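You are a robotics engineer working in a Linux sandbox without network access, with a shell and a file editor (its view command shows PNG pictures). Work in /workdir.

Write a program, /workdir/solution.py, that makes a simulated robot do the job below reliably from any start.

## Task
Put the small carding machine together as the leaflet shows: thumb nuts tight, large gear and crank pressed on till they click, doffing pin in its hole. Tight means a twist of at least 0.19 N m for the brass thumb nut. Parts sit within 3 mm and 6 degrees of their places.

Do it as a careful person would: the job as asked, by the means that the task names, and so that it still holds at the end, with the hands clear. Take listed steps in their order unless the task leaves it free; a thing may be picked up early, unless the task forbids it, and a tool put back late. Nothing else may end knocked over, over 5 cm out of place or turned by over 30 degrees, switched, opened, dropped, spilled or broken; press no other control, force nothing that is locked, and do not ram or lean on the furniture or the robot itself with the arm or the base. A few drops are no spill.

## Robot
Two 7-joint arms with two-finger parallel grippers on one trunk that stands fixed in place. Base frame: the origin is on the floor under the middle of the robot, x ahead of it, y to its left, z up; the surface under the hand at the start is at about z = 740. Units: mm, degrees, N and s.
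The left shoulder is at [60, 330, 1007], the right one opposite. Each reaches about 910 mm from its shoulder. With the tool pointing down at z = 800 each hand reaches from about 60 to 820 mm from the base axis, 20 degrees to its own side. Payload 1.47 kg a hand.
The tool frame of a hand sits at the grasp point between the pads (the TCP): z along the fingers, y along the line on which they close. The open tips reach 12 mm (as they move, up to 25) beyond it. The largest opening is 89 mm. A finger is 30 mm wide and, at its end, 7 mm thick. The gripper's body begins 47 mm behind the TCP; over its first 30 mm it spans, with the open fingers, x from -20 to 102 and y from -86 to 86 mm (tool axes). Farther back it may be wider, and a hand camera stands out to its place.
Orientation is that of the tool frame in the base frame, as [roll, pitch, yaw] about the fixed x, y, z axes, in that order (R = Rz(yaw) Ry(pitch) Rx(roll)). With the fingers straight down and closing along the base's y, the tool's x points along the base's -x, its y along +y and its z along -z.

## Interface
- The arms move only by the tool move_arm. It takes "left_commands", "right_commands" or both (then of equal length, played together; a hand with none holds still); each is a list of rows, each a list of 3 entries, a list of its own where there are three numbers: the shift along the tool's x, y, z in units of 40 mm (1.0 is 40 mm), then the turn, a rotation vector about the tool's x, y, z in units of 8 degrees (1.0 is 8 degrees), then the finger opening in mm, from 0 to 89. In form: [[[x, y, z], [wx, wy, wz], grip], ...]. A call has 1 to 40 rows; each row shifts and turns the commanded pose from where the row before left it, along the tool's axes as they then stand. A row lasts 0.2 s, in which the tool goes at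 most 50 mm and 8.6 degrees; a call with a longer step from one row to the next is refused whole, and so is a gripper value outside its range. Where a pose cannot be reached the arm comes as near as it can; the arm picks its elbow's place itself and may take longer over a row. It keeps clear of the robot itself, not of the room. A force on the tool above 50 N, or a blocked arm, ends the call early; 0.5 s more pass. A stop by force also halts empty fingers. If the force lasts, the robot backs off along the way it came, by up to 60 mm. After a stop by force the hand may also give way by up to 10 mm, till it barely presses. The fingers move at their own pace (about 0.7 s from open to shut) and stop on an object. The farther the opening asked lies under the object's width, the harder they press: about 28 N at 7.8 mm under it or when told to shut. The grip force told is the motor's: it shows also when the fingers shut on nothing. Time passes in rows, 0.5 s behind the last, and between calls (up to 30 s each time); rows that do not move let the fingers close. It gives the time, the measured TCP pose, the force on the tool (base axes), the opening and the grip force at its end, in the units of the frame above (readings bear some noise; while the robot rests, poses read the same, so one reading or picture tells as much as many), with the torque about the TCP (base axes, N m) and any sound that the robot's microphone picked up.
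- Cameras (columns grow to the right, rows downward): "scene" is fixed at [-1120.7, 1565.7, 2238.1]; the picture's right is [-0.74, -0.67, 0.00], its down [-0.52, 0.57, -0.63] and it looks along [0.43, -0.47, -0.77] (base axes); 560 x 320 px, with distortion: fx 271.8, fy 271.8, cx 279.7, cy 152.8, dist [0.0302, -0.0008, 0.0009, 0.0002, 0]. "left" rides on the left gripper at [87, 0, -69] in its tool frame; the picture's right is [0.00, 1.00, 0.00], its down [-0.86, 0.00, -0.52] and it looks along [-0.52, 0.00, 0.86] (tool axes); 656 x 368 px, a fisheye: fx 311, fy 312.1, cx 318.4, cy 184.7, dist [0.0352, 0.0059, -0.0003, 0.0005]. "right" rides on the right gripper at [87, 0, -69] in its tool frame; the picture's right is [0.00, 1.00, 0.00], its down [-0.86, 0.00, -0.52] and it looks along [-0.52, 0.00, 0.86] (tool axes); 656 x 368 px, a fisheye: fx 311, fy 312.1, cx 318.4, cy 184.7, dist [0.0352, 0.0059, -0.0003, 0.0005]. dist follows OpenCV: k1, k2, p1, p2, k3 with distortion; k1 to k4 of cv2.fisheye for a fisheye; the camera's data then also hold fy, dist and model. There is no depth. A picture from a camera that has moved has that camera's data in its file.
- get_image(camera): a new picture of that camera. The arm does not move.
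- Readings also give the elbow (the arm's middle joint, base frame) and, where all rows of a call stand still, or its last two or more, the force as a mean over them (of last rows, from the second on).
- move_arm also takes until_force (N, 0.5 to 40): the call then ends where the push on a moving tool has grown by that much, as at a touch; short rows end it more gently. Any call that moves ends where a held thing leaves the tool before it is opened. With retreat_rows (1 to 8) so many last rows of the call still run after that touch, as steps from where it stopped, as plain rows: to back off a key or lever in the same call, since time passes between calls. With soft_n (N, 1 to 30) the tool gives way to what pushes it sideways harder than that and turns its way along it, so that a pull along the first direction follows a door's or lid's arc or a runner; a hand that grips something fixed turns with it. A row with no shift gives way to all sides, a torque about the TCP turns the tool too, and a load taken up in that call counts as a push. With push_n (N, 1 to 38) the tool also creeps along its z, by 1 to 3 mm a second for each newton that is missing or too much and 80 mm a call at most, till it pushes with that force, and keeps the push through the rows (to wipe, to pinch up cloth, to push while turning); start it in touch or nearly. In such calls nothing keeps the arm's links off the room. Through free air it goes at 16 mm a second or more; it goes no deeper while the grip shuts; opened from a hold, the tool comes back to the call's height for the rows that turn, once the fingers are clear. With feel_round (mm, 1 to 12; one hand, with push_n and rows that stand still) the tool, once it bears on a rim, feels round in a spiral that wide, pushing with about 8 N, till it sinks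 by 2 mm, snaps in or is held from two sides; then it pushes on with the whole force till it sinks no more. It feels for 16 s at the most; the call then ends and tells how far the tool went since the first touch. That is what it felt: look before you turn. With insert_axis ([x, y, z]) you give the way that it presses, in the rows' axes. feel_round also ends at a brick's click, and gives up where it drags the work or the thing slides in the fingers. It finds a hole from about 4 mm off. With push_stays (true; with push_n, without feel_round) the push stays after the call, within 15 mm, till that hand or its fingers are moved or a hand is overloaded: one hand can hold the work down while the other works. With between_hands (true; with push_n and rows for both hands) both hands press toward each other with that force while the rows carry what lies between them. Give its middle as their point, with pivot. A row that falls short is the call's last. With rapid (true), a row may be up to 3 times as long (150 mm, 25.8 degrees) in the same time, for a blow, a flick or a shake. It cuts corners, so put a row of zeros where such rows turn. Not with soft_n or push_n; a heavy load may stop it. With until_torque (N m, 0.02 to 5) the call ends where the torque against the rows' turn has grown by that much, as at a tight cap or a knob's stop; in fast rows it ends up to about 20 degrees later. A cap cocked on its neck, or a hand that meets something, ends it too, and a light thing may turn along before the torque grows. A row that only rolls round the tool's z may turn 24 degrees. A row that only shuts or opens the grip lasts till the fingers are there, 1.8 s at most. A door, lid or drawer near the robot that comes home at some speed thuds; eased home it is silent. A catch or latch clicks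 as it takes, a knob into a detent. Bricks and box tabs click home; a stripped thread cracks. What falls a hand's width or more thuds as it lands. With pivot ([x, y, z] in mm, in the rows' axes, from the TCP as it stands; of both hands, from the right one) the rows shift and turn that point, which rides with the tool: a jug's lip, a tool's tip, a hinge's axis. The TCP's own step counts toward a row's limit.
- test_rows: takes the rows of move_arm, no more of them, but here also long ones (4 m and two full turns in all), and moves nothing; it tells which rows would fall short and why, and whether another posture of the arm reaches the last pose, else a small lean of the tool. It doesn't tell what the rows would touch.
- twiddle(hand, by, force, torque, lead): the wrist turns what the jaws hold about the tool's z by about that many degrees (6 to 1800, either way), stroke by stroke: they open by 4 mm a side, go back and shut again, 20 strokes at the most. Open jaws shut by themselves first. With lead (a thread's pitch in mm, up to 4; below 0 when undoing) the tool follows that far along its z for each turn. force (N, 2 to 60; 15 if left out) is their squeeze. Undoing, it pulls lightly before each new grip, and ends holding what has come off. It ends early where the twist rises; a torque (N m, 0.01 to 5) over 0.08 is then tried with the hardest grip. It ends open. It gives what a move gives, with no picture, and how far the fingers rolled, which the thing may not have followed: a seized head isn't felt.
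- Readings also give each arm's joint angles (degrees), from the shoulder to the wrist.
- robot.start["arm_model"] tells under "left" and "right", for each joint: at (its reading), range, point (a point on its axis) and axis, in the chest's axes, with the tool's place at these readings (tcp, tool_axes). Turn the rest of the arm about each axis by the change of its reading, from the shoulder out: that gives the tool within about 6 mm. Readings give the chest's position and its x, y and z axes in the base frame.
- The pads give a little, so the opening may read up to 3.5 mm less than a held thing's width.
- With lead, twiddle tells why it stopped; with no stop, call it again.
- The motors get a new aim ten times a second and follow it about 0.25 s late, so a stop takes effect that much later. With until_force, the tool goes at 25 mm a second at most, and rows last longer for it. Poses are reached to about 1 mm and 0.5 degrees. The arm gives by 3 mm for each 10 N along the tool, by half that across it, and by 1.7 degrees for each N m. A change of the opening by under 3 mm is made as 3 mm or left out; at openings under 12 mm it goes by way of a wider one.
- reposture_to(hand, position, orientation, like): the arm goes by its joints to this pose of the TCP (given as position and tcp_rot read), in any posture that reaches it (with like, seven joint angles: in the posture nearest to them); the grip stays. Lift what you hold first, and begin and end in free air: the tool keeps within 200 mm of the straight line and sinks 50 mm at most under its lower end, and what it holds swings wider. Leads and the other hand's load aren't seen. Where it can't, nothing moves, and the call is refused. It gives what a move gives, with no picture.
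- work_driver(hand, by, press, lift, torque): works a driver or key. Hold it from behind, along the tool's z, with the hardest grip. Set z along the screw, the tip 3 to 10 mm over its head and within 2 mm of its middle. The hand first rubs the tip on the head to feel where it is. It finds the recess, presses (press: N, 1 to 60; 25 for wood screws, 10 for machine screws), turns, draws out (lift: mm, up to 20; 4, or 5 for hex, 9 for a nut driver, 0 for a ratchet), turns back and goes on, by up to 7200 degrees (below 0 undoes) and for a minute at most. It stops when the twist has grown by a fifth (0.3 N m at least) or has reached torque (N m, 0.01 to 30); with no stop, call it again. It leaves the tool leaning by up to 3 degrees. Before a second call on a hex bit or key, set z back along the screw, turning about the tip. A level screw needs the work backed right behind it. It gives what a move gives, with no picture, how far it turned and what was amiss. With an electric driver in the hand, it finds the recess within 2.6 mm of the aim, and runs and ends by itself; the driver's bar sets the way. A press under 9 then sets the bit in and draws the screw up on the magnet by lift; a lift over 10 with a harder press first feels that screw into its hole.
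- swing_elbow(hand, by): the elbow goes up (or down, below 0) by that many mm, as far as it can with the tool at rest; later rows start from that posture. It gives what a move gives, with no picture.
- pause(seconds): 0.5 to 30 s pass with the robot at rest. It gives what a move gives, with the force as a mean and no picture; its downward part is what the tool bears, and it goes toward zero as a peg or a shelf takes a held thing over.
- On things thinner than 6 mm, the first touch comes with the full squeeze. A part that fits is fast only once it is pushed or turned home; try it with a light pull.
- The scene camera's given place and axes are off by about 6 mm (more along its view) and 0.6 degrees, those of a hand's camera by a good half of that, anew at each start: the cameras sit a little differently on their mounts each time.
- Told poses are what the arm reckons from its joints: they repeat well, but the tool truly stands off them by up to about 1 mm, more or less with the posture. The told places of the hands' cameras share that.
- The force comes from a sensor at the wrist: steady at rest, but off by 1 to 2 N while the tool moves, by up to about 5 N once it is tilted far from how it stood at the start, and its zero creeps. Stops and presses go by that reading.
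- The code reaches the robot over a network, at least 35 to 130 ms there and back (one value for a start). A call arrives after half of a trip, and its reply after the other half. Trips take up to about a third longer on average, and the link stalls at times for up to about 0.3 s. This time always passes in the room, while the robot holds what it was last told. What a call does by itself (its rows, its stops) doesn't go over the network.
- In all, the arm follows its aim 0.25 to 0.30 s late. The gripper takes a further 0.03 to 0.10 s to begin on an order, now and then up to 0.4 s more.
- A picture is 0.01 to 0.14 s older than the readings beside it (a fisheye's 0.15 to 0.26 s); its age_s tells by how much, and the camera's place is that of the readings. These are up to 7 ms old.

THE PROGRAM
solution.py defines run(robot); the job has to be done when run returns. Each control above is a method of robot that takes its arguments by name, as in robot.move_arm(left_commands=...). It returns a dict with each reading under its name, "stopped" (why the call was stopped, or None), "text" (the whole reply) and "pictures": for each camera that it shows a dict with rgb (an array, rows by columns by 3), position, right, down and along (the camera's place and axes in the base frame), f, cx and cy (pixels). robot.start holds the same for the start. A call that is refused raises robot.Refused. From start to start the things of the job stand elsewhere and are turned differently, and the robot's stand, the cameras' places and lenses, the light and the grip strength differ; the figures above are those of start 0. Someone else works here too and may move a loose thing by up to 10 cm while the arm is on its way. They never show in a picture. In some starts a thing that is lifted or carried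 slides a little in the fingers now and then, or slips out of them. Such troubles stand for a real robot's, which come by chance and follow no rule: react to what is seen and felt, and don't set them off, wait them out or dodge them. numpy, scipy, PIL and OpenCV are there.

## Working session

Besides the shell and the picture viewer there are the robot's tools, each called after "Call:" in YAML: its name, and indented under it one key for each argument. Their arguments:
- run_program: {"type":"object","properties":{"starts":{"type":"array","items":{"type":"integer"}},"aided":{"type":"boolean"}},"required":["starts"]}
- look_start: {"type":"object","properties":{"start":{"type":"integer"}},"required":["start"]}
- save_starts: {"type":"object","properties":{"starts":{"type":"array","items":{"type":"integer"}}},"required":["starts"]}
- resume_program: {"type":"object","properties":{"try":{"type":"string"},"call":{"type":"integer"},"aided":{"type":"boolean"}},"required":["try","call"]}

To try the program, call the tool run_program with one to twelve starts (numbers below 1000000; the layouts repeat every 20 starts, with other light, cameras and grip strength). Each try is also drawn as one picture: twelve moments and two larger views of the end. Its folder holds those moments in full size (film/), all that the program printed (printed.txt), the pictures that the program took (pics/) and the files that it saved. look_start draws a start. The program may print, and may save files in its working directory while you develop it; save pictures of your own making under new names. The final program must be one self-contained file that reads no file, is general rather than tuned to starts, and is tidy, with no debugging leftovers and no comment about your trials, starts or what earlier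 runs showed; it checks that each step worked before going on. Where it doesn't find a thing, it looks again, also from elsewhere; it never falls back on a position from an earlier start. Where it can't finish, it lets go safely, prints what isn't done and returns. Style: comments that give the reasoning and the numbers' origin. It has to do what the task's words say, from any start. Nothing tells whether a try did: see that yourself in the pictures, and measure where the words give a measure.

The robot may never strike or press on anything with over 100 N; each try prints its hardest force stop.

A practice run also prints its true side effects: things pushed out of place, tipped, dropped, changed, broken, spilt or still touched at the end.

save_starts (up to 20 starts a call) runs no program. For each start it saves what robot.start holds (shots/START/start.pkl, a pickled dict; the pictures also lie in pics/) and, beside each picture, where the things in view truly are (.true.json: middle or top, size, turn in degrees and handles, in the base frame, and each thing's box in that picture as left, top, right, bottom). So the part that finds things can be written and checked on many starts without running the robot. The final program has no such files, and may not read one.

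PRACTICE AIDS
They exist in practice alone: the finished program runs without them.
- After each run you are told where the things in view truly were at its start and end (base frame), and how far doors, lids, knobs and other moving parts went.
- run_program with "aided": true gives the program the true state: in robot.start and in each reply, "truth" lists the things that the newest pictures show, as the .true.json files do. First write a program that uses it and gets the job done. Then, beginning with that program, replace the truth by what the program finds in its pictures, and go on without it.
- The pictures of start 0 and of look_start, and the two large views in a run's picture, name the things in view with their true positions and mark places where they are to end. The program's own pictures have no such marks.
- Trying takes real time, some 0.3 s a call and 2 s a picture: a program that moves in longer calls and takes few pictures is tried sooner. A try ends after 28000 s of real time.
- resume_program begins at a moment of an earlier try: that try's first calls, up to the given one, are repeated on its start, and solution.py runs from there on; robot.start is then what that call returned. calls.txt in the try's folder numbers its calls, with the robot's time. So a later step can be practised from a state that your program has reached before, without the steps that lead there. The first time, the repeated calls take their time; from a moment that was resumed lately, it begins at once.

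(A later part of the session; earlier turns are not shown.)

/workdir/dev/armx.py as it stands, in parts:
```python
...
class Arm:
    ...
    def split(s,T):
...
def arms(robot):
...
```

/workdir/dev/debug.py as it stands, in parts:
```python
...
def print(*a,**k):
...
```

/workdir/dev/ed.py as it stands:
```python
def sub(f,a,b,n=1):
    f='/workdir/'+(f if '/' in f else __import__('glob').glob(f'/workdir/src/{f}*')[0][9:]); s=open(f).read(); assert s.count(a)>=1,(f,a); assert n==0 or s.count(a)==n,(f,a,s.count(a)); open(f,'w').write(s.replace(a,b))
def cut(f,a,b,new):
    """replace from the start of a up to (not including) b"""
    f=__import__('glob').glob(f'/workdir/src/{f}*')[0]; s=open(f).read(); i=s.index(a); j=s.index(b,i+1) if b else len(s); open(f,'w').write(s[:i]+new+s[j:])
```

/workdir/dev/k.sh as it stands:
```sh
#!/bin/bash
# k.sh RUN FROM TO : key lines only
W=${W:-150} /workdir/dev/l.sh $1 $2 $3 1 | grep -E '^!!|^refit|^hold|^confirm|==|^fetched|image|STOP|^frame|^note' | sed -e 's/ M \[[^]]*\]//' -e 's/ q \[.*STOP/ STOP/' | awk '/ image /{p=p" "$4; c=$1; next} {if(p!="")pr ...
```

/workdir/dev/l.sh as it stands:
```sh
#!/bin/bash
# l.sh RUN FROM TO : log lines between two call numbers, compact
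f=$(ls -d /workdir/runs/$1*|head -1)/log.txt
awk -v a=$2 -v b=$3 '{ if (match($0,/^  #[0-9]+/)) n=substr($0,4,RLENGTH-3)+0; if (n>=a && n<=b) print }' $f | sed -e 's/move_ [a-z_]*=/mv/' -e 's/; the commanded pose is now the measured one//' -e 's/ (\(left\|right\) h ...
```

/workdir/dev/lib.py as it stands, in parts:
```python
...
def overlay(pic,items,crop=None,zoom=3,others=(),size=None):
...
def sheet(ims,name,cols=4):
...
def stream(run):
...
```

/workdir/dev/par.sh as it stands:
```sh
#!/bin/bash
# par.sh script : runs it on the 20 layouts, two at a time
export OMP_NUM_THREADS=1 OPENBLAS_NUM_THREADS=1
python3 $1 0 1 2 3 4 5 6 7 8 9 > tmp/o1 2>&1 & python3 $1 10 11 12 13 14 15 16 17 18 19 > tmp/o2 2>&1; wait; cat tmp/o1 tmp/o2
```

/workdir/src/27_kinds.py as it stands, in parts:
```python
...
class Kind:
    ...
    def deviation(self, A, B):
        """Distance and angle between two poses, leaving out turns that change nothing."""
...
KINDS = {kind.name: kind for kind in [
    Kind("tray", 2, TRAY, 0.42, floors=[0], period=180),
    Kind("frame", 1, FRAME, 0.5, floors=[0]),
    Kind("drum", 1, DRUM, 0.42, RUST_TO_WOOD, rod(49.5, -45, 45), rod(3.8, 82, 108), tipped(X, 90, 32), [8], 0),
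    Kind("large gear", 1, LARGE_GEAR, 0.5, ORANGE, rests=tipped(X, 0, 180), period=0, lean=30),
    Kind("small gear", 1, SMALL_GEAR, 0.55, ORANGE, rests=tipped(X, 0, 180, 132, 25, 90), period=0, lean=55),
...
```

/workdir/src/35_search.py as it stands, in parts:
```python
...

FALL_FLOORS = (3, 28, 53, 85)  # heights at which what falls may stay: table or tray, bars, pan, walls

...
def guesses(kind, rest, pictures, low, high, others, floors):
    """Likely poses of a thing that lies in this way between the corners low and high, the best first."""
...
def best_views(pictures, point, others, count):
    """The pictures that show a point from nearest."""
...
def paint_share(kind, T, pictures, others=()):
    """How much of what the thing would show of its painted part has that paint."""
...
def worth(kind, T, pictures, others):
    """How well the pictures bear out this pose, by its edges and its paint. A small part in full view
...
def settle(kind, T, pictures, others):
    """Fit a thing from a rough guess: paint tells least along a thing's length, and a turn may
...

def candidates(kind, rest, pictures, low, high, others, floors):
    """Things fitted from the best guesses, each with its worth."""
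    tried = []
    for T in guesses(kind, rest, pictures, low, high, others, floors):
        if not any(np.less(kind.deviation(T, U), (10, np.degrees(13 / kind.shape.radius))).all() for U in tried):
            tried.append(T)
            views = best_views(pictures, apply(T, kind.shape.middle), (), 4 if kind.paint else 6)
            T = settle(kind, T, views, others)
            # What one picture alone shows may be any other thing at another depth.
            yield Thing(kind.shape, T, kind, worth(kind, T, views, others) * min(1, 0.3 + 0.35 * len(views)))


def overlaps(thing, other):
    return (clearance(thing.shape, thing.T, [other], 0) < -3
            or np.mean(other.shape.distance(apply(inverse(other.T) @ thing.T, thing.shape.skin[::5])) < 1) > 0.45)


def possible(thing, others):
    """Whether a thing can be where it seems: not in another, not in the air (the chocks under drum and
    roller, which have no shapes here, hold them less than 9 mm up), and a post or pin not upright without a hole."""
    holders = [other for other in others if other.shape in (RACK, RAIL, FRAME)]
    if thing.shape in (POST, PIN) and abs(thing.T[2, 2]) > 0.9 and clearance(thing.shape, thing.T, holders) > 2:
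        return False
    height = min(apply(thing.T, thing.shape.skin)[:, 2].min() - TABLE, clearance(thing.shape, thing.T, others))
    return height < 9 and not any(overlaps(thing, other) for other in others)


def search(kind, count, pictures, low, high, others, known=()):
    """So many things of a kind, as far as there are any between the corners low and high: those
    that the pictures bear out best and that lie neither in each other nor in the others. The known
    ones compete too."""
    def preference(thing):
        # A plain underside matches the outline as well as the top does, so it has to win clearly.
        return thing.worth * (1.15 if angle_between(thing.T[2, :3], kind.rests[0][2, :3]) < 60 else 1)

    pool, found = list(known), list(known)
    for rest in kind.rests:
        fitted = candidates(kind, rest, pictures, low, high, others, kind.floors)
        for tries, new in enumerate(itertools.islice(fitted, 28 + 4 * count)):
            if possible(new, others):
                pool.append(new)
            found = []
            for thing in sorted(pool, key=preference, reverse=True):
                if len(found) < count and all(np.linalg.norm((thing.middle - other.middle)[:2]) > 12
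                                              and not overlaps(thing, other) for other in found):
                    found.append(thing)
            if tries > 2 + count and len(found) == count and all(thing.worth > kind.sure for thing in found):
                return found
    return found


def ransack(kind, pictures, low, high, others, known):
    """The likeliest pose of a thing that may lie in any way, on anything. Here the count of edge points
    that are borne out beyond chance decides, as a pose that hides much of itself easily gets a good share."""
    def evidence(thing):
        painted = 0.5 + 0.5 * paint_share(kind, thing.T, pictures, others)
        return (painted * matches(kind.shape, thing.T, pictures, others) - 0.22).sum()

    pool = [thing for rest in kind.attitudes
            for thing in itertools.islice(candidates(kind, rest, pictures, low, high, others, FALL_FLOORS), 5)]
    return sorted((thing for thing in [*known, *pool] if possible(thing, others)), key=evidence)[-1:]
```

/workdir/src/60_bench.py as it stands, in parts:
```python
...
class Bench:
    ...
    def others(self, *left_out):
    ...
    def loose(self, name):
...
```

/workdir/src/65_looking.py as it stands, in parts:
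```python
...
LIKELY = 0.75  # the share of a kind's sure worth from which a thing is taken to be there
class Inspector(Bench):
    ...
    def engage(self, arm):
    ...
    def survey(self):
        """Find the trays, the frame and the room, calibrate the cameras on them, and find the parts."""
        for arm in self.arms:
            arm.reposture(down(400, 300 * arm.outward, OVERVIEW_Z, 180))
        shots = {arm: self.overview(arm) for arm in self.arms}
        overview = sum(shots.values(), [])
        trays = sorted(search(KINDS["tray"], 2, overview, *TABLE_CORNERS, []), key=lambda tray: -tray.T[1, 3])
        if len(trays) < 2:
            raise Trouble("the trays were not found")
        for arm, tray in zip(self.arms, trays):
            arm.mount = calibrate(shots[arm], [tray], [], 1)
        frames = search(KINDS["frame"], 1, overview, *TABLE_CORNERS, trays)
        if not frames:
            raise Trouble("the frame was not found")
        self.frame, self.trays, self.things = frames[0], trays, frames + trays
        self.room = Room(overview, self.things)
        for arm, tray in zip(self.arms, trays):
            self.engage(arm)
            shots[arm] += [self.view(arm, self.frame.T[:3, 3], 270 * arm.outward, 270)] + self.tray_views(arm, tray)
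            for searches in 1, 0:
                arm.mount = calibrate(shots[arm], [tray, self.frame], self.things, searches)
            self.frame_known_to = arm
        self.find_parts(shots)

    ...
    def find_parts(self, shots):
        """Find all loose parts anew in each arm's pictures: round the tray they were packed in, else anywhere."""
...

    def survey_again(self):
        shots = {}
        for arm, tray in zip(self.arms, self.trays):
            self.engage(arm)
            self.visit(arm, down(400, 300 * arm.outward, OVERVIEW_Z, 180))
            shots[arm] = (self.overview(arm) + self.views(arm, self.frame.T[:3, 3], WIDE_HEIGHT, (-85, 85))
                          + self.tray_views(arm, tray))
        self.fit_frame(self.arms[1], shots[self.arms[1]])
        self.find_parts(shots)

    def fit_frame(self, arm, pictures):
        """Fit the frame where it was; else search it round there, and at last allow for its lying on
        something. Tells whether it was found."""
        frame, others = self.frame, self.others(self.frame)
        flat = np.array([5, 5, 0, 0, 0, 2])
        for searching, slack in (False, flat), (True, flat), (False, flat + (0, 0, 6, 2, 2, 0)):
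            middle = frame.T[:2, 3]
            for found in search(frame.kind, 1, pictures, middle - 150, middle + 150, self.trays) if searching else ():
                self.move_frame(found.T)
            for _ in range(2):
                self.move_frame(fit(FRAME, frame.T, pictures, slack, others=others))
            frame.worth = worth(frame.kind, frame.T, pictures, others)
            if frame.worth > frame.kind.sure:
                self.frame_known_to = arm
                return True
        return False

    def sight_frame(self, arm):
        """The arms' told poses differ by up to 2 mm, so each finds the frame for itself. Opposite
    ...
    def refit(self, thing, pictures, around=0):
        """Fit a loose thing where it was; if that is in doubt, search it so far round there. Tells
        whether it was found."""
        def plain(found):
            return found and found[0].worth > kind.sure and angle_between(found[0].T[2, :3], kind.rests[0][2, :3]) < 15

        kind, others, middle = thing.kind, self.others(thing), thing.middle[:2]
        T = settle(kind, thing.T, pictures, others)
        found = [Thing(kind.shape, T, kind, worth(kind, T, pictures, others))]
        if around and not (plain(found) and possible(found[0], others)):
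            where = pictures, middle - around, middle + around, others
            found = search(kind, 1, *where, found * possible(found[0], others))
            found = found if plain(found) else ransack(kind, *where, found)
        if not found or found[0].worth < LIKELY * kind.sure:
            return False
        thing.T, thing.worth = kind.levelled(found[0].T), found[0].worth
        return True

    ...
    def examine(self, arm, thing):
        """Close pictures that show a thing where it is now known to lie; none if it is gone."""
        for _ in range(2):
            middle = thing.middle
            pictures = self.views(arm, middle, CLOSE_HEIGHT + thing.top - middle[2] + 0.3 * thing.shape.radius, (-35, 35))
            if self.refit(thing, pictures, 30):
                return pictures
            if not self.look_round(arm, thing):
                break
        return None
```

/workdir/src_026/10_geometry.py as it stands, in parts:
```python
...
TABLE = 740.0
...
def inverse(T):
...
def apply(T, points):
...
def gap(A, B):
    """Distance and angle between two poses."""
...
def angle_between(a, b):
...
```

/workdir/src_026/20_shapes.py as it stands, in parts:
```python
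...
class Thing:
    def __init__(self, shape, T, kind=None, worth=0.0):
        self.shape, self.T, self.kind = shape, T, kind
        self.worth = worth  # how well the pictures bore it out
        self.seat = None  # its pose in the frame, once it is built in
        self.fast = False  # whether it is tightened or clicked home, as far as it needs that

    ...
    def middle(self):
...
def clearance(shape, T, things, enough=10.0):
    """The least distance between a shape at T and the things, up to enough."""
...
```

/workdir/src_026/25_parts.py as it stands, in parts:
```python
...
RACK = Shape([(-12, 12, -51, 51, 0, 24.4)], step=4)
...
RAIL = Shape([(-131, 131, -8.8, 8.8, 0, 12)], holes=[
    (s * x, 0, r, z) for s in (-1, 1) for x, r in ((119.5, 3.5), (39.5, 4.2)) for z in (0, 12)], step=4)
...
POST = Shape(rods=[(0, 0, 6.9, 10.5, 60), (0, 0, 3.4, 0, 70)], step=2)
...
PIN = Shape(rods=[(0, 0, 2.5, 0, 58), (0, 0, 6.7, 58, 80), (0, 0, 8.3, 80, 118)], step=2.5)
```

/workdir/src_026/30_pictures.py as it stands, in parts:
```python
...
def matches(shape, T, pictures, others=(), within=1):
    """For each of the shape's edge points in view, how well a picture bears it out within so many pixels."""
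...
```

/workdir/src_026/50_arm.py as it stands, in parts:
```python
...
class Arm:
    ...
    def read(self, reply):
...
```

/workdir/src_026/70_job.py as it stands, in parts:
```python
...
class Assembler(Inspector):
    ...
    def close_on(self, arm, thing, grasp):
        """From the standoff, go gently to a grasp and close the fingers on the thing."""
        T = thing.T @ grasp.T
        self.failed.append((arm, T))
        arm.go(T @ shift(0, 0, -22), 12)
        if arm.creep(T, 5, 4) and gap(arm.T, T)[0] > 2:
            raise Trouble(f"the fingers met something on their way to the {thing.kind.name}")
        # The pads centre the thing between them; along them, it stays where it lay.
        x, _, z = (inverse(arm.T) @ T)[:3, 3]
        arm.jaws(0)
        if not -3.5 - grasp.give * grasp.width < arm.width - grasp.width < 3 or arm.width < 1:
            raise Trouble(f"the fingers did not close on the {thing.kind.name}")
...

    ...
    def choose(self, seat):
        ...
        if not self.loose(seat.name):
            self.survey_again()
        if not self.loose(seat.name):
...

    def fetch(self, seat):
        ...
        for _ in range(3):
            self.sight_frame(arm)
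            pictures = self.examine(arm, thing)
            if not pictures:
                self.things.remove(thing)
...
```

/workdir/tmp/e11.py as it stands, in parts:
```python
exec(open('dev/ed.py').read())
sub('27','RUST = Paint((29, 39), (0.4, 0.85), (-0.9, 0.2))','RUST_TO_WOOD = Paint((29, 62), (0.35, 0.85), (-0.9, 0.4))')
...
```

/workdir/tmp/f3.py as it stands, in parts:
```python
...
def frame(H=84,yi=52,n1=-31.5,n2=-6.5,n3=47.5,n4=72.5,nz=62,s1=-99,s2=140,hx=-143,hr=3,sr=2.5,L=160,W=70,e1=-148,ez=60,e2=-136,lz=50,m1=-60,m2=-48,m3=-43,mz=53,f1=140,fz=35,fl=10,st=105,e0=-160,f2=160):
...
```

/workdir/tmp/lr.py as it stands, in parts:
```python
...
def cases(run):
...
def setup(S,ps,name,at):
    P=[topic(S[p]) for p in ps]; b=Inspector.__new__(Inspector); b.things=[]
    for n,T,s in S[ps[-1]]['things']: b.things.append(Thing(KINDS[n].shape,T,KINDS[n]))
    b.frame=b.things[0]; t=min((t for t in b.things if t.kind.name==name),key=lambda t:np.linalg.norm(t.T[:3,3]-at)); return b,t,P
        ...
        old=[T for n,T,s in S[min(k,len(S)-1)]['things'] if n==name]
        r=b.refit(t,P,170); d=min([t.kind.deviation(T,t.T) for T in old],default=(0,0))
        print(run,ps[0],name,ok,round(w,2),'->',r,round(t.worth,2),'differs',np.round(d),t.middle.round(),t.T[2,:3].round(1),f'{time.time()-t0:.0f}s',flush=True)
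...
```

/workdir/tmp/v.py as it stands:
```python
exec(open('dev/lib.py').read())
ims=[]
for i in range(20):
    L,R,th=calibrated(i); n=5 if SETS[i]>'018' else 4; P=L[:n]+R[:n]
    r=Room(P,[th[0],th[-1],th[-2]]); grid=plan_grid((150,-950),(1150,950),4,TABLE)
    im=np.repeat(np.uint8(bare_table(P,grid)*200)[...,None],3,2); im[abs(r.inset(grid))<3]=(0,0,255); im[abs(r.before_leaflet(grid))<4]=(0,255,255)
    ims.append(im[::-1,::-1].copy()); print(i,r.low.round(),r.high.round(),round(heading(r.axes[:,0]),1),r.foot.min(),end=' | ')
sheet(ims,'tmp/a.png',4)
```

```bash
cd /workdir && cat > tmp/lr2.py <<'EOF'
src=open('tmp/lr.py').read().split("if __name__")[0]; exec(src)
ims=[]
for a in sys.argv[1:]:
    run,p=a.split('/'); run='025_start'+run if len(run)==3 else run; S=stream(run)
    ps,name,ok,at,w=next(c for c in cases(run) if c[0][0]==int(p))
    b,t,P=setup(S,ps,name,at); k=t.kind; O=b.others(t); m=t.middle[:2]; r=170 if len(ps)==3 else 30
    pool=[x for rest in k.attitudes for x in itertools.islice(candidates(k,rest,P,m-r,m+r,O,FALL_FLOORS),5)]
    def ev(x): return ((0.5+0.5*paint_share(k,x.T,P,O))*matches(k.shape,x.T,P,O)-0.22).sum()
    pool.sort(key=ev,reverse=True); print(a,name,len(pool))
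    for x in pool[:6]: print('  ',round(ev(x)),round(x.worth,2),round(paint_share(k,x.T,P,O),2),possible(x,O),x.middle.round(),x.T[2,:3].round(1),[o.kind.name for o in O if overlaps(x,o)],len(matches(k.shape,x.T,P,O)))
    ims+=[overlay(p,[(k.shape,pool[0].T)],others=O,size=330) for p in P]
sheet(ims,'tmp/a.png',3 if len(ims)<7 else 6)
EOF
export OMP_NUM_THREADS=1 OPENBLAS_NUM_THREADS=1; python3 tmp/lr2.py 112/80 121/76 126/39 117/84
```

```text
112/80 drum 40
   48 0.35 0.76 False [ 514. -515.  825.] [0.  0.6 0.8] ['small gear', 'crank'] 473
   16 0.24 0.72 False [ 507. -520.  822.] [-0.1  0.6  0.8] ['small gear'] 526
   16 0.2 0.69 False [ 521. -517.  806.] [ 0.   0.9 -0.4] ['small gear', 'crank'] 541
   11 0.25 0.64 False [ 519. -517.  828.] [0.  0.5 0.9] ['small gear', 'crank'] 468
   8 0.24 0.68 True [ 517. -522.  815.] [ 0.   0.7 -0.7] [] 477
   8 0.31 0.6 True [ 529. -496.  816.] [-0.   0.7 -0.8] [] 499
121/76 roller 45
   15 0.24 0.7 False [552.  37. 788.] [-0.1  0.9  0.4] ['frame', 'drum', 'block'] 261
   14 0.19 0.72 False [562.  39. 780.] [-0.   0.9 -0.3] ['frame'] 274
   12 0.26 0.55 False [509. 126. 763.] [ 0.   1.  -0.1] ['frame'] 271
   11 0.18 0.73 False [566.  40. 773.] [-0.   0.9 -0.4] ['frame'] 273
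   9 0.24 0.55 False [509. 127. 763.] [-0.   1.  -0.1] ['frame'] 271
   8 0.17 0.73 True [561.  32. 775.] [-0.   0.9 -0.3] [] 285
126/39 block 250
   83 0.48 0.89 False [345. -21. 789.] [ 0.3  0.7 -0.6] ['frame'] 332
   80 0.47 0.89 False [345. -26. 788.] [ 0.4 -0.7 -0.6] ['frame'] 323
   76 0.46 0.89 False [345. -26. 789.] [ 0.7 -0.4 -0.6] ['frame'] 318
   74 0.45 0.73 True [471. 113. 756.] [0.  0.4 0.9] [] 317
   72 0.45 0.87 False [344. -28. 786.] [ 0.3 -0.8 -0.6] ['frame'] 305
   69 0.38 0.86 False [338.  37. 787.] [ 0.5  0.6 -0.6] ['frame'] 423
117/84 pan 490
   322 0.65 0.89 True [417.  66. 816.] [-0.1 -0.   1. ] [] 744
   222 0.51 0.82 True [418.  66. 818.] [-0.1 -0.   1. ] [] 758
   150 0.41 0.91 True [419.  67. 817.] [0.  0.1 1. ] [] 789
   141 0.39 0.84 True [419.  67. 819.] [-0.1 -0.1  1. ] [] 815
   139 0.41 0.91 True [415.  64. 813.] [0.1 0.1 1. ] [] 722
   139 0.42 0.92 True [418.  66. 810.] [0.1 0.  1. ] [] 712
```

View /workdir/tmp/a.png

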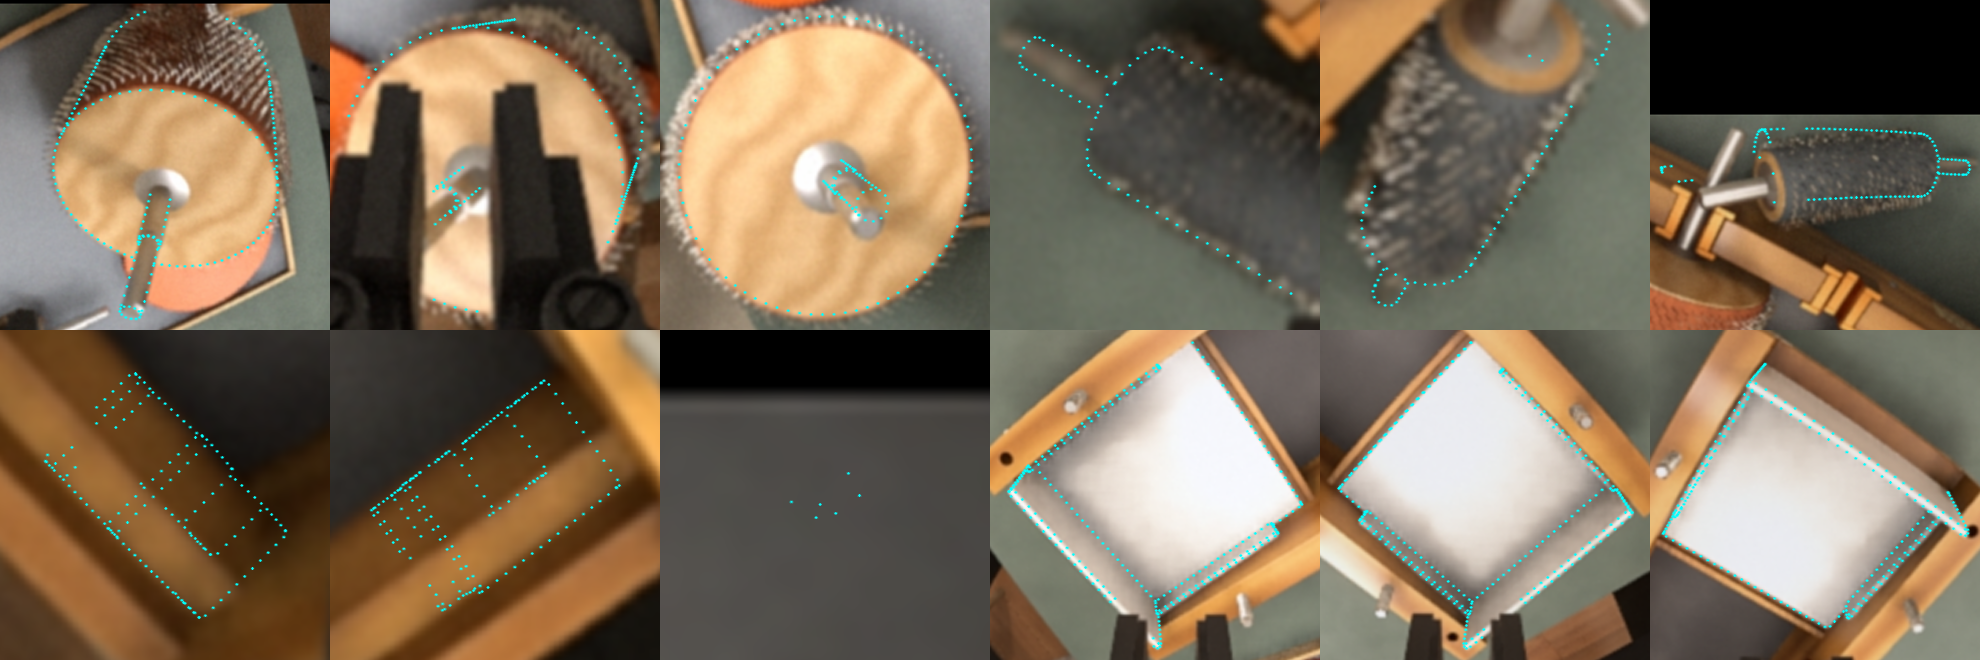

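```bash
cd /workdir && cat > tmp/e12.py <<'EOF'
exec(open('dev/ed.py').read())
cut('35','def possible(','def search(','''def possible(thing, others):
    """Whether a thing can be where it seems: not in the air (the chocks under drum and roller, which
    have no shapes here, hold them less than 9 mm up), a post or pin not upright without a hole, and in
    no other thing, but for loose ones so small that it would have pushed them aside."""
    holders = [other for other in others if other.shape in (RACK, RAIL)]
    if thing.shape in (POST, PIN) and abs(thing.T[2, 2]) > 0.98 and clearance(thing.shape, thing.T, holders) > 2:
        return False
    height = min(apply(thing.T, thing.shape.skin)[:, 2].min() - TABLE, clearance(thing.shape, thing.T, others))
    return height < 9 and not any(overlaps(thing, other) for other in others
                                  if other.seat is not None or other.shape.radius > 0.5 * thing.shape.radius)


''')
cut('35','def ransack(',None,'''def ransack(kind, pictures, low, high, others, known=()):
    """A list of the likeliest thing, if any, where it may lie in any way and on anything. Here the count
    of edge points that are borne out beyond chance decides, as a pose with few edges in view easily gets
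    a good share. The guesses are rough, so the best fits are improved on."""
    @functools.cache
    def evidence(thing):
        views = best_views(pictures, thing.middle, (), 4)
        return (matches(kind.shape, thing.T, views, others) - CHANCE).sum() * (0.5 + paint_share(kind, thing.T, views, others))

    pool = [thing for rest in kind.attitudes
            for thing in itertools.islice(candidates(kind, rest, pictures, low, high, others, FALL_FLOORS), 5)]
    for _ in range(3):
        pool += [fitted(kind, thing.T, pictures, others) for thing in sorted(pool, key=evidence)[-10:]]
    return sorted((thing for thing in [*known, *pool] if possible(thing, others)), key=evidence)[-1:]
''')
cut('35','def candidates(','def overlaps(','''def fitted(kind, T, pictures, others):
    """A thing fitted from a guess. What one picture alone shows may be any other thing at another depth."""
    views = best_views(pictures, apply(T, kind.shape.middle), (), 4 if kind.paint else 6)
    T = settle(kind, T, views, others)
    return Thing(kind.shape, T, kind, worth(kind, T, views, others) * min(1, 0.3 + 0.35 * len(views)))


def candidates(kind, rest, pictures, low, high, others, floors):
    """Things fitted from the best guesses, as far as these differ."""
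    tried = []
    for T in guesses(kind, rest, pictures, low, high, others, floors):
        if not any(np.less(kind.deviation(T, U), (10, np.degrees(13 / kind.shape.radius))).all() for U in tried):
            tried.append(T)
            yield fitted(kind, T, pictures, others)


''')
sub('35','''        fitted = candidates(kind, rest, pictures, low, high, others, kind.floors)
        for tries, new in enumerate(itertools.islice(fitted, 28 + 4 * count)):''','''        things = candidates(kind, rest, pictures, low, high, others, kind.floors)
        for tries, new in enumerate(itertools.islice(things, 28 + 4 * count)):''')
sub('35','FALL_FLOORS = (3','CHANCE = 0.3  # the share of edge points that a wrong pose finds borne out in a busy picture\nFALL_FLOORS = (3')
sub('20','''        self.fast = False''','''        self.upset = False  # whether it may lie in another way than it was packed
        self.fast = False''')
cut('65','        def plain(found):','        kind, others, middle','''        def plain():
            return any(best.worth > kind.sure and angle_between(best.T[2, :3], kind.rests[0][2, :3]) < 15 for best in found)

''')
cut('65','        if around and not (plain','        if not found or','''        if around:
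            where = pictures, middle - around, middle + around, others
            found *= possible(found[0], others)
            if not plain():
                found = search(kind, 1, *where, found)
            if thing.upset or not plain():
                found = ransack(kind, *where, found)
''')
sub('65','''whether it was found."""
        return self.refit(thing, self.views''','''whether it was found."""
        thing.upset = True
        return self.refit(thing, self.views''')
sub('65','def survey_again(self):','def survey_again(self, kind):\n        """Look everywhere once more, for want of a thing of this kind."""')
sub('65','''        self.fit_frame(self.arms[1], shots[self.arms[1]])
        self.find_parts(shots)
''','''        self.fit_frame(self.arms[1], shots[self.arms[1]])
        self.find_parts(shots)
        if not self.loose(kind.name):
            self.things += [thing for thing in ransack(kind, sum(shots.values(), []), self.room.low, self.room.high, self.things)
                            if thing.worth > LIKELY * kind.sure]
        for thing in self.loose(kind.name):
            thing.upset = True
''')
sub('70','self.survey_again()','self.survey_again(KINDS[seat.name])')
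sub('70','''        self.failed.append((arm, T))
''','''        self.failed.append((arm, T))
        thing.upset = True
''')
sub('tmp/lr.py','b.things.append(Thing(KINDS[n].shape,T,KINDS[n]))','b.things.append(Thing(KINDS[n].shape,T,KINDS[n])); b.things[-1].seat=np.eye(4) if s else None')
sub('tmp/lr.py','        r=b.refit(t,P,170)','        t.upset=True; r=b.refit(t,P,170)')
EOF
python3 tmp/e12.py && cat > tmp/lr2.py <<'EOF'
src=open('tmp/lr.py').read().split("if __name__")[0]; exec(src)
ims=[]
for a in sys.argv[1:]:
    run,p=a.split('/'); run='025_start'+run if len(run)==3 else run; S=stream(run)
    ps,name,ok,at,w=next(c for c in cases(run) if c[0][0]==int(p))
    b,t,P=setup(S,ps,name,at); k=t.kind; O=b.others(t); t.upset=True; t0=time.time(); r=b.refit(t,P,170 if len(ps)==3 else 30)
    print(a,name,r,round(t.worth,2),t.middle.round(),t.T[2,:3].round(1),round(time.time()-t0))
    ims+=[overlay(p,[(k.shape,t.T)],others=O,size=280) for p in (P*2)[:3]]
sheet(ims,'tmp/a.png',3 if len(ims)<7 else 6)
EOF
export OMP_NUM_THREADS=1 OPENBLAS_NUM_THREADS=1; python3 tmp/lr2.py 112/80 121/76 126/39 115/212 113/35 115/258
```

```text
112/80 drum True 0.49 [ 514. -515.  826.] [0.  0.5 0.8] 16
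121/76 roller False 0.0 [520.  97. 758.] [0. 1. 0.] 13
126/39 block True 0.46 [471. 113. 755.] [0.  0.4 0.9] 40
115/212 post True 0.58 [442.   8. 844.] [-0.  1.  0.] 8
113/35 block True 0.49 [474. 283. 757.] [ 0. -0.  1.] 18
115/258 pin True 0.47 [332. 210. 746.] [0.  1.  0.1] 12
```

View /workdir/tmp/a.png

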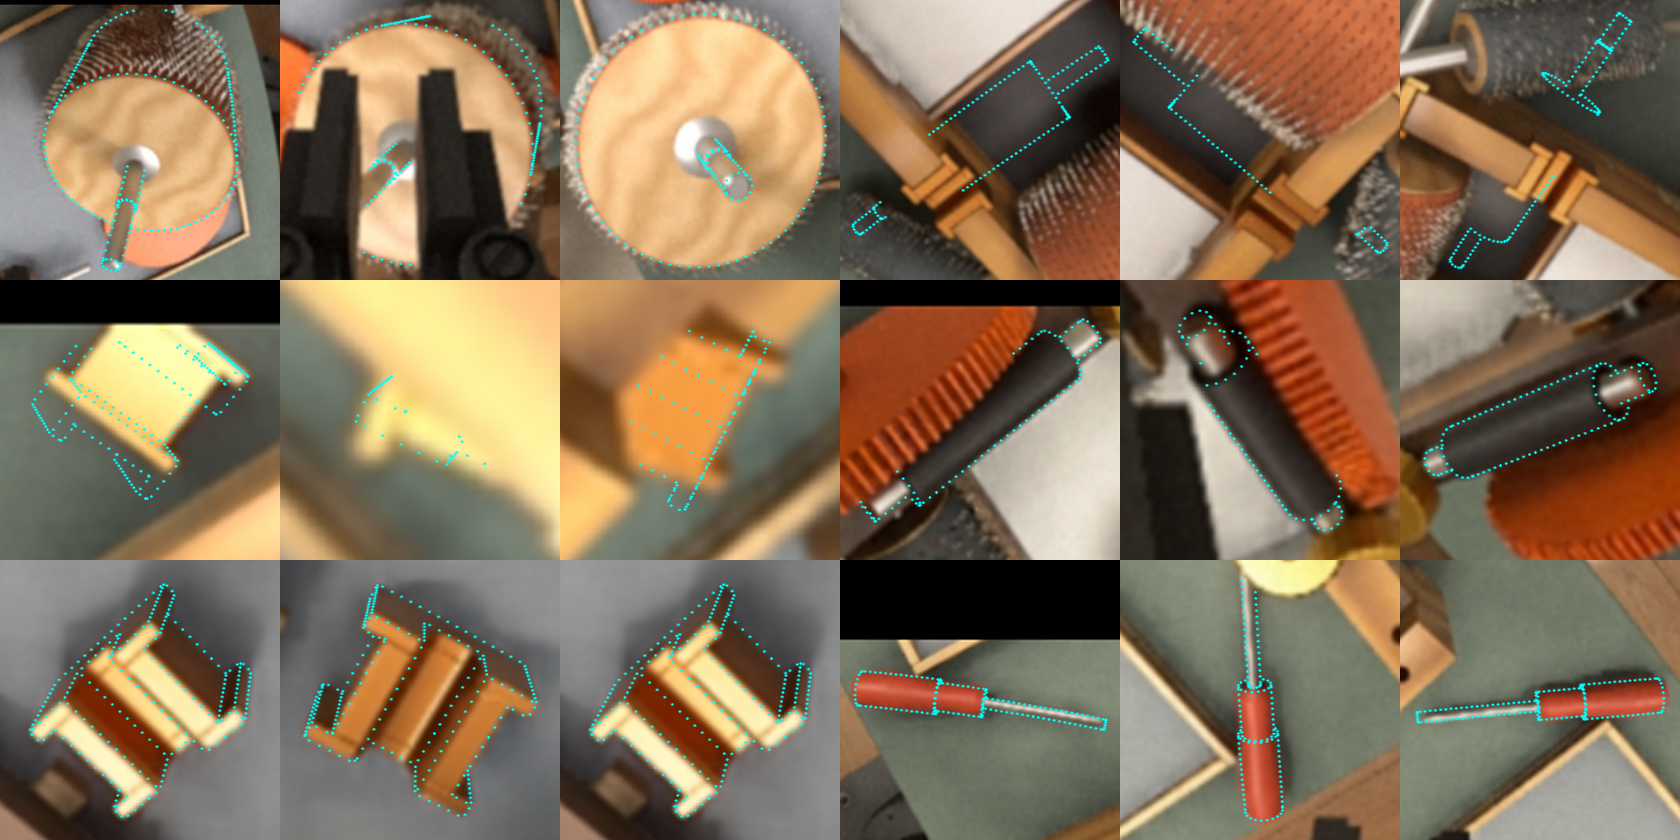

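```bash
cd /workdir && ls runs/025_start121; grep -i -m3 roller runs/025_start121/*.txt | cut -c1-300 | head; C=3 Z=0.9 python3 dev/v.py 025_start121 76 77 78
```

```text
calls.txt
film
film.png
log.txt
pics
pics.stream
printed.txt
solution.py
state_101.pkl
state_134.pkl
state_167.pkl
state_200.pkl
state_296.pkl
state_330.pkl
state_368.pkl
state_67.pkl
runs/025_start121/log.txt:found roller <[626.2,-210.2,767.0] hx-95.5 z[-0.995,0.096,0.0]> 0.35
runs/025_start121/log.txt:== STEP 7 roller call 368 real 847 cpu 68
runs/025_start121/log.txt:refit roller True <[626.0,-210.4,767.2] hx-95.7 z[-0.995,0.1,-0.0]> by [-0.2,-0.1,0.1,-0.0,-0.0,-0.2] w 0.41 [0.24,0.44]
```

View /workdir/tmp/a.png

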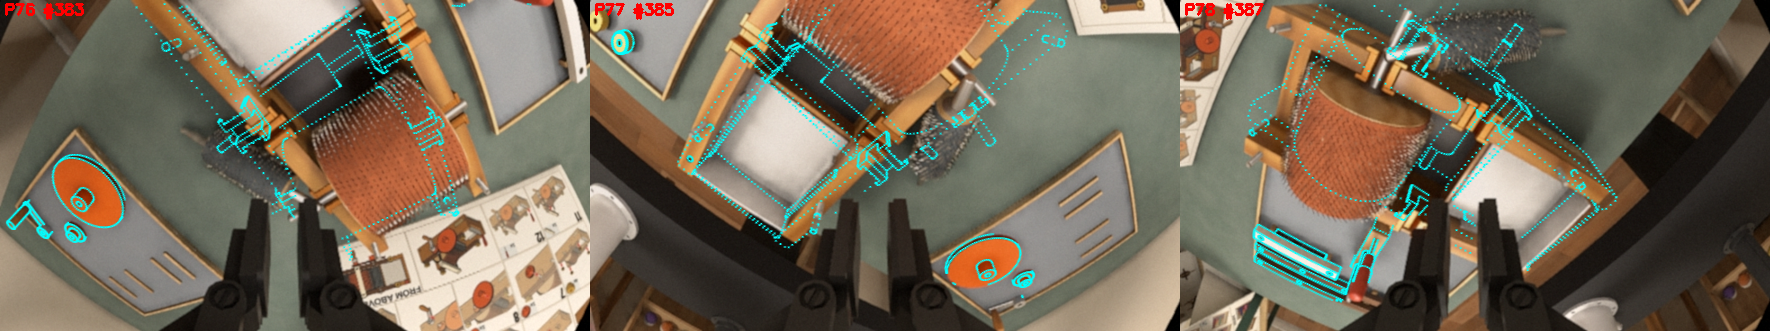

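```bash
cd /workdir && W=200 dev/l.sh 025_start121 368 392 | cut -c1-200; dev/k.sh 025_start121 330 460 | grep -E 'frame|!!' | cut -c1-170
```

```text
confirm drum [0.1,-0,0,-0.1,0,-0.1] w 0.39
confirm drum [0.3,-0.3,-0.1,-1,0,-1.3] w 0.47
== STEP 7 roller call 368 real 847 cpu 68
  #369 t612 r mv9 [619.3,-210.1,880.9] [-179.7,0.1,-22.8] F [-0.1,0,0.1] w 13.2 0.2 q [27,25,-17,100,9,57,29]
  #371 t615 r mv10 [618.9,-209.5,882.5] [179.9,0,47] F [0.2,0.1,0.3] w 13.2 0 q [17,24,-6,99,3,57,-36]
refit roller True <[626,-210.4,767.2] hx-95.7 z[-0.995,0.1,-0]> by [-0.2,-0.1,0.1,-0,-0,-0.2] w 0.41 [0.24,0.44]
  #373 t621 r mv8 [537.3,-186.8,821.3] [164.8,-0.4,-5.7] F [0,0.2,0.2] w 19.2 0 q [39,22,-18,114,-9,51,33]
refit roller True <[626.2,-210.3,766.9] hx-95.8 z[-0.995,0.101,-0]> by [0.2,0.1,-0.3,0,0,-0.1] w 0.4 [0.27,0.4,0.36]
  #375 t622 r mv3 [536.1,-192.1,799.2] [165.2,0.4,-5.6] F [0.2,0.3,0.2] w 19.2 0 q [38,24,-18,115,-8,49,32]
  #376 t624 r mv7 until_f=5 [536,-198.7,778.7] [165.2,-0.1,-6.1] F [-0.2,0.2,0] w 19.2 0.1 q [37,26,-18,117,-8,45,32]
  #377 t626 r mv2 [536.2,-198.3,778.5] [164.8,-0.1,-6.1] F [0,0.7,0.1] w 7.6 27.9 q [37,27,-18,116,-8,45,33]
  #378 t628 r mv9 until_f=15 [535.9,-197.9,813] [164.9,-0.2,-6.1] F [0,0.3,-1.6] w 7.6 27.8 q [38,22,-18,116,-9,50,33]
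fetched roller right final True tilt 15.1 goal <[506.7,132.7,818] hx-4.9 z[-0.085,-0.996,-0]>
  #379 t632 r mv15 [501.5,22.2,915.5] [178.8,0.6,77.7] F [0.1,0,0.1] w 0 20.6 q [38,20,1,99,-2,60,-38] STOP 15: the held thing left the tool
!! Trying again,as the right arm did not get through: stopped in row 15: the held thing left the tool.
  #380 t634 r mv2 [501.6,21.7,915.3] [178.8,0.6,77.7] F [0.2,0,0.1] w 12 0 q [38,20,1,99,-2,60,-38]
  #381 t637 r mv11 until_f=10 [500.6,23.1,960.5] [178.8,0.6,77.7] F [0,0.1,0.1] w 12 0 q [38,18,2,95,-2,67,-38]
  #382 t640 r mv12 [519.8,96.7,949.8] [180,0.1,142.9] F [-0.1,0.1,0.3] w 12 0.1 q [34,33,13,75,-7,73,-96]
  #384 t643 r mv14 [520,97.1,949.8] [-179.8,0,42.8] F [0.1,0.3,0] w 12 0.2 q [46,32,-5,75,3,72,-2]
  #386 t647 r mv14 [520.3,97,950.2] [-179.8,0.1,-57.1] F [0.3,0,0.3] w 12 0.1 q [56,34,-20,75,11,73,94]
refit roller False <[519.6,104,757.9] hx0 z[0,-1,0]> by [0,0,0,0,0,0] w 0.4 [0.15,0.22,0.18]
  #388 t655 r mv15 [370,-228.3,1153.7] [179.9,0,-17.9] F [0,0.2,0.3] w 12 0.1 q [55,-30,-25,111,-12,97,50] the right forearm leant on something,up to 27 N STOP 12: the arm was blocked (forearm on some
!! Trying again,as the right arm did not get through: stopped in row 12: the arm was blocked (forearm on something outside).
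  #389 t657 r mv2 [364.3,-234.5,1159.3] [178.9,-0.1,-15.6] F [0.1,0,0.3] w 12 0.2 q [50,-30,-21,110,-11,98,46] the right forearm leant on something,up to 74 N hardest press of base,trunk or arm so far
!! Trying again,as the right arm did not get through: stopped in row 2: the arm was blocked (forearm on something outside).
  #390 t658 r mv2 [356.3,-251.4,1170.8] [178.8,-0.1,-13.8] F [-0.2,0.5,0.2] w 12 0 q [50,-32,-21,109,-12,101,43] the right forearm leant on something,up to 29 N hardest press of base,trunk or arm so f
!! Trying again,as the right arm did not get through: stopped in row 2: the arm was blocked (forearm on something outside).
  #391 t660 r mv2 [351.4,-260.3,1177] [177.7,-0.1,-11.6] F [0.2,0.4,0.2] w 12 0 q [45,-32,-19,109,-12,103,38] the right forearm leant on something,up to 70 N hardest press of base,trunk or arm so far:
!! Trying again,as the right arm did not get through: stopped in row 2: the arm was blocked.
  #392 t661 r mv2 [343.4,-280.1,1189.4] [177.9,-0.1,-9.5] F [0.1,0.1,0.3] w 12 0.2 q [45,-33,-19,107,-13,105,35] the right forearm leant on something,up to 29 N hardest press of base,trunk or arm so f
!! STOPPED at step 7 the right arm did not get through: stopped in row 2: the arm was blocked (forearm on something outside)
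(#344 P65 P66) frame right True <[525.7,131.1,740] hx-4.9 z[0,-0,1]> by [-0,-0,-0,0,0,0.1] w 0.71
(#359 P70) hold drum [-0.2,-0.25,-0.4] [0.03,-0.31,-0.21] agree [0.48,0.64] frame 0.62
!! Trying again,as the right arm did not get through: stopped in row 15: the held thing left the tool.
!! Trying again,as the right arm did not get through: stopped in row 12: the arm was blocked (forearm on something outside).
!! Trying again,as the right arm did not get through: stopped in row 2: the arm was blocked (forearm on something outside).
!! Trying again,as the right arm did not get through: stopped in row 2: the arm was blocked (forearm on something outside).
!! Trying again,as the right arm did not get through: stopped in row 2: the arm was blocked.
!! STOPPED at step 7 the right arm did not get through: stopped in row 2: the arm was blocked (forearm on something outside)
```

```bash
cd /workdir && cat > tmp/e13.py <<'EOF'
exec(open('dev/ed.py').read())
sub('65','''        thing.upset = True
        return self.refit(thing, self.views''','''        self.sight_frame(arm)
        thing.upset = True
        return self.refit(thing, self.views''')
sub('70','''            self.engage(arm)
            if not self.look_round''','''            if not self.look_round''')
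EOF
python3 tmp/e13.py; cat > tmp/lr3.py <<'EOF'
src=open('tmp/lr.py').read().split("if __name__")[0]; exec(src)
S=stream('025_start121'); ps,name,ok,at,w=next(c for c in cases('025_start121') if c[0][0]==76)
b,t,P=setup(S,ps,name,at); b.trays=b.things[1:3]
for x in b.things:
    if x.seat is not None: x.seat=inverse(b.frame.T)@x.T
F=b.frame.T; print(b.fit_frame(None,P),b.frame.worth,gap(F,b.frame.T))
k=t.kind; O=b.others(t); t.upset=True; r=b.refit(t,P,170); print(r,t.worth,t.middle,t.T[:3,2])
sheet([overlay(p,[(k.shape,t.T)],others=O,size=330) for p in P],'tmp/a.png',3)
EOF
python3 tmp/lr3.py
```

```text
True 0.6632458187868299 (np.float64(19.613321447015476), np.float64(7.1986261790778645))
True 0.33957234471321274 [538.07  33.16 785.71] [-0.69 -0.53 -0.49]
```

View /workdir/tmp/a.png

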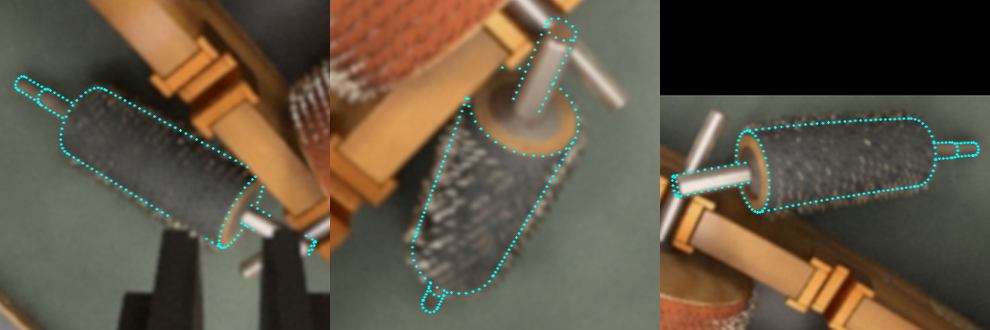

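```bash
cd /workdir && cp tmp/found3.pkl tmp/found3.bak && dev/par.sh tmp/g.py
```

```text
0 dru 48!3/0(1s) lar 70(1s) sma 64(1s) rol 41(4s) cra 61(2s) pan 60(1s) bru 63(1s) rai 58,57(5s) rac 54(1s) pin 44(1s) pos 49,47(1s) nut 66,63,57,52(11s) blo 63,55,54,48(28s) 59
1 dru 51 lar 71 sma 59 rol 39 cra 52 pan 67 bru 67 rai 63,61 rac 57 pin 50 pos 58,53 nut 70,70,62,58 blo 69,56,56,53 17
2 dru 54 lar 69 sma 65 rol 41 cra 63 pan 65 bru 62 rai 61,55 rac 58 pin 44 pos 57,56 nut 68,67,63,57 blo 67,60,57,57 32
3 dru 56!3/0 lar 69 sma 68!3/1 rol 43 cra 39 pan 54 bru 57 rai 60!4/0,55 rac 49 pin 43 pos 50,43 nut 64,58,54,51 blo 52,52,52,48 78
4 dru 51 lar 59 sma 58 rol 38 cra 57 pan 65 bru 71 rai 60,60 rac 56 pin 48 pos 56,52 nut 66,66,59,58 blo 57,57,53,51 18
5 dru 57 lar 73 sma 66 rol 43 cra 57 pan 67 bru 66 rai 65,62 rac 55 pin 47 pos 56,53 nut 67,65,63,57 blo 58,56,54,53 25
6 dru 54!3/0 lar 49 sma 65 rol 42 cra 56 pan 69 bru 64 rai 63,62 rac 56 pin 50 pos 57,54 nut 71,68,67,62 blo 64,60,58,57 16
7 dru 56 lar 60 sma 62 rol 41 cra 59 pan 60 bru 64 rai 61,59 rac 52 pin 43 pos 51,50 nut 68,66,60,50 blo 61,59,57,54 34
8 dru 54 lar 73 sma 71 rol 46 cra 64 pan 70 bru 61 rai 61,61 rac 51 pin 48 pos 53,50 nut 69,65,63,53 blo 62,62,56,53 28
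9 dru 52 lar 64 sma 63 rol 43 cra 57 pan 67 bru 62 rai 63,62 rac 59 pin 48 pos 61,60 nut 73,63,63,62 blo 67,61,60,60 15
10 dru 46!4/0 lar 73 sma 69!3/0 rol 42 cra 54 pan 67 bru 67 rai 66!3/3,60 rac 55 pin 48 pos 54,49 nut 65,56,55,54 blo 63,53,58!2/180,47 57
11 dru 50 lar 73 sma 69 rol 41 cra 61 pan 72 bru 65 rai 68,62 rac 58 pin 47 pos 55,54 nut 64,60,58,56 blo 64,58,58,55 26
12 dru 53 lar 70 sma 66 rol 41 cra 62 pan 70 bru 62 rai 61,59 rac 55 pin 47 pos 59,53 nut 66,65,63,57 blo 64,58,56,56 28
13 dru 53!3/1 lar 68 sma 71 rol 40 cra 61 pan 69 bru 63 rai 59,58 rac 57 pin 47 pos 56,54 nut 64,57,65,56 blo 62,56,55,53 31
14 dru 54 lar 71 sma 64 rol 44 cra 63 pan 61 bru 60 rai 55,54 rac 57 pin 45 pos 50,48 nut 66,61,57,53 blo 62,56,53,53 24
15 dru 54 lar 67 sma 66 rol 42 cra 58 pan 69 bru 67 rai 64,62 rac 59 pin 49 pos 58,55 nut 72,66,64,63 blo 65,58,58,57 15
16 dru 56 lar 69 sma 69 rol 42 cra 64 pan 70 bru 67 rai 62,62 rac 54 pin 50 pos 55,53 nut 64,57,55,63 blo 64,58,54,59!3/179 35
17 dru 53 lar 71 sma 66 rol 44 cra 65 pan 64 bru 66 rai 67,64 rac 61 pin 48 pos 55,53 nut 69,68,66,57 blo 65,58,58,56 26
18 dru 54 lar 64 sma 61 rol 46 cra 57 pan 67 bru 69 rai 64,62 rac 56 pin 47 pos 53,52 nut 67,57,56,56 blo 61,57,54,54 28
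19 dru 42!31/179 lar  sma 40!2/12 rol 42 cra 31 pan 72 bru 66 rai 67,64 rac 59 pin 49 pos 59,56 nut 64,63,61,59 blo 65,64,58,55 43
```

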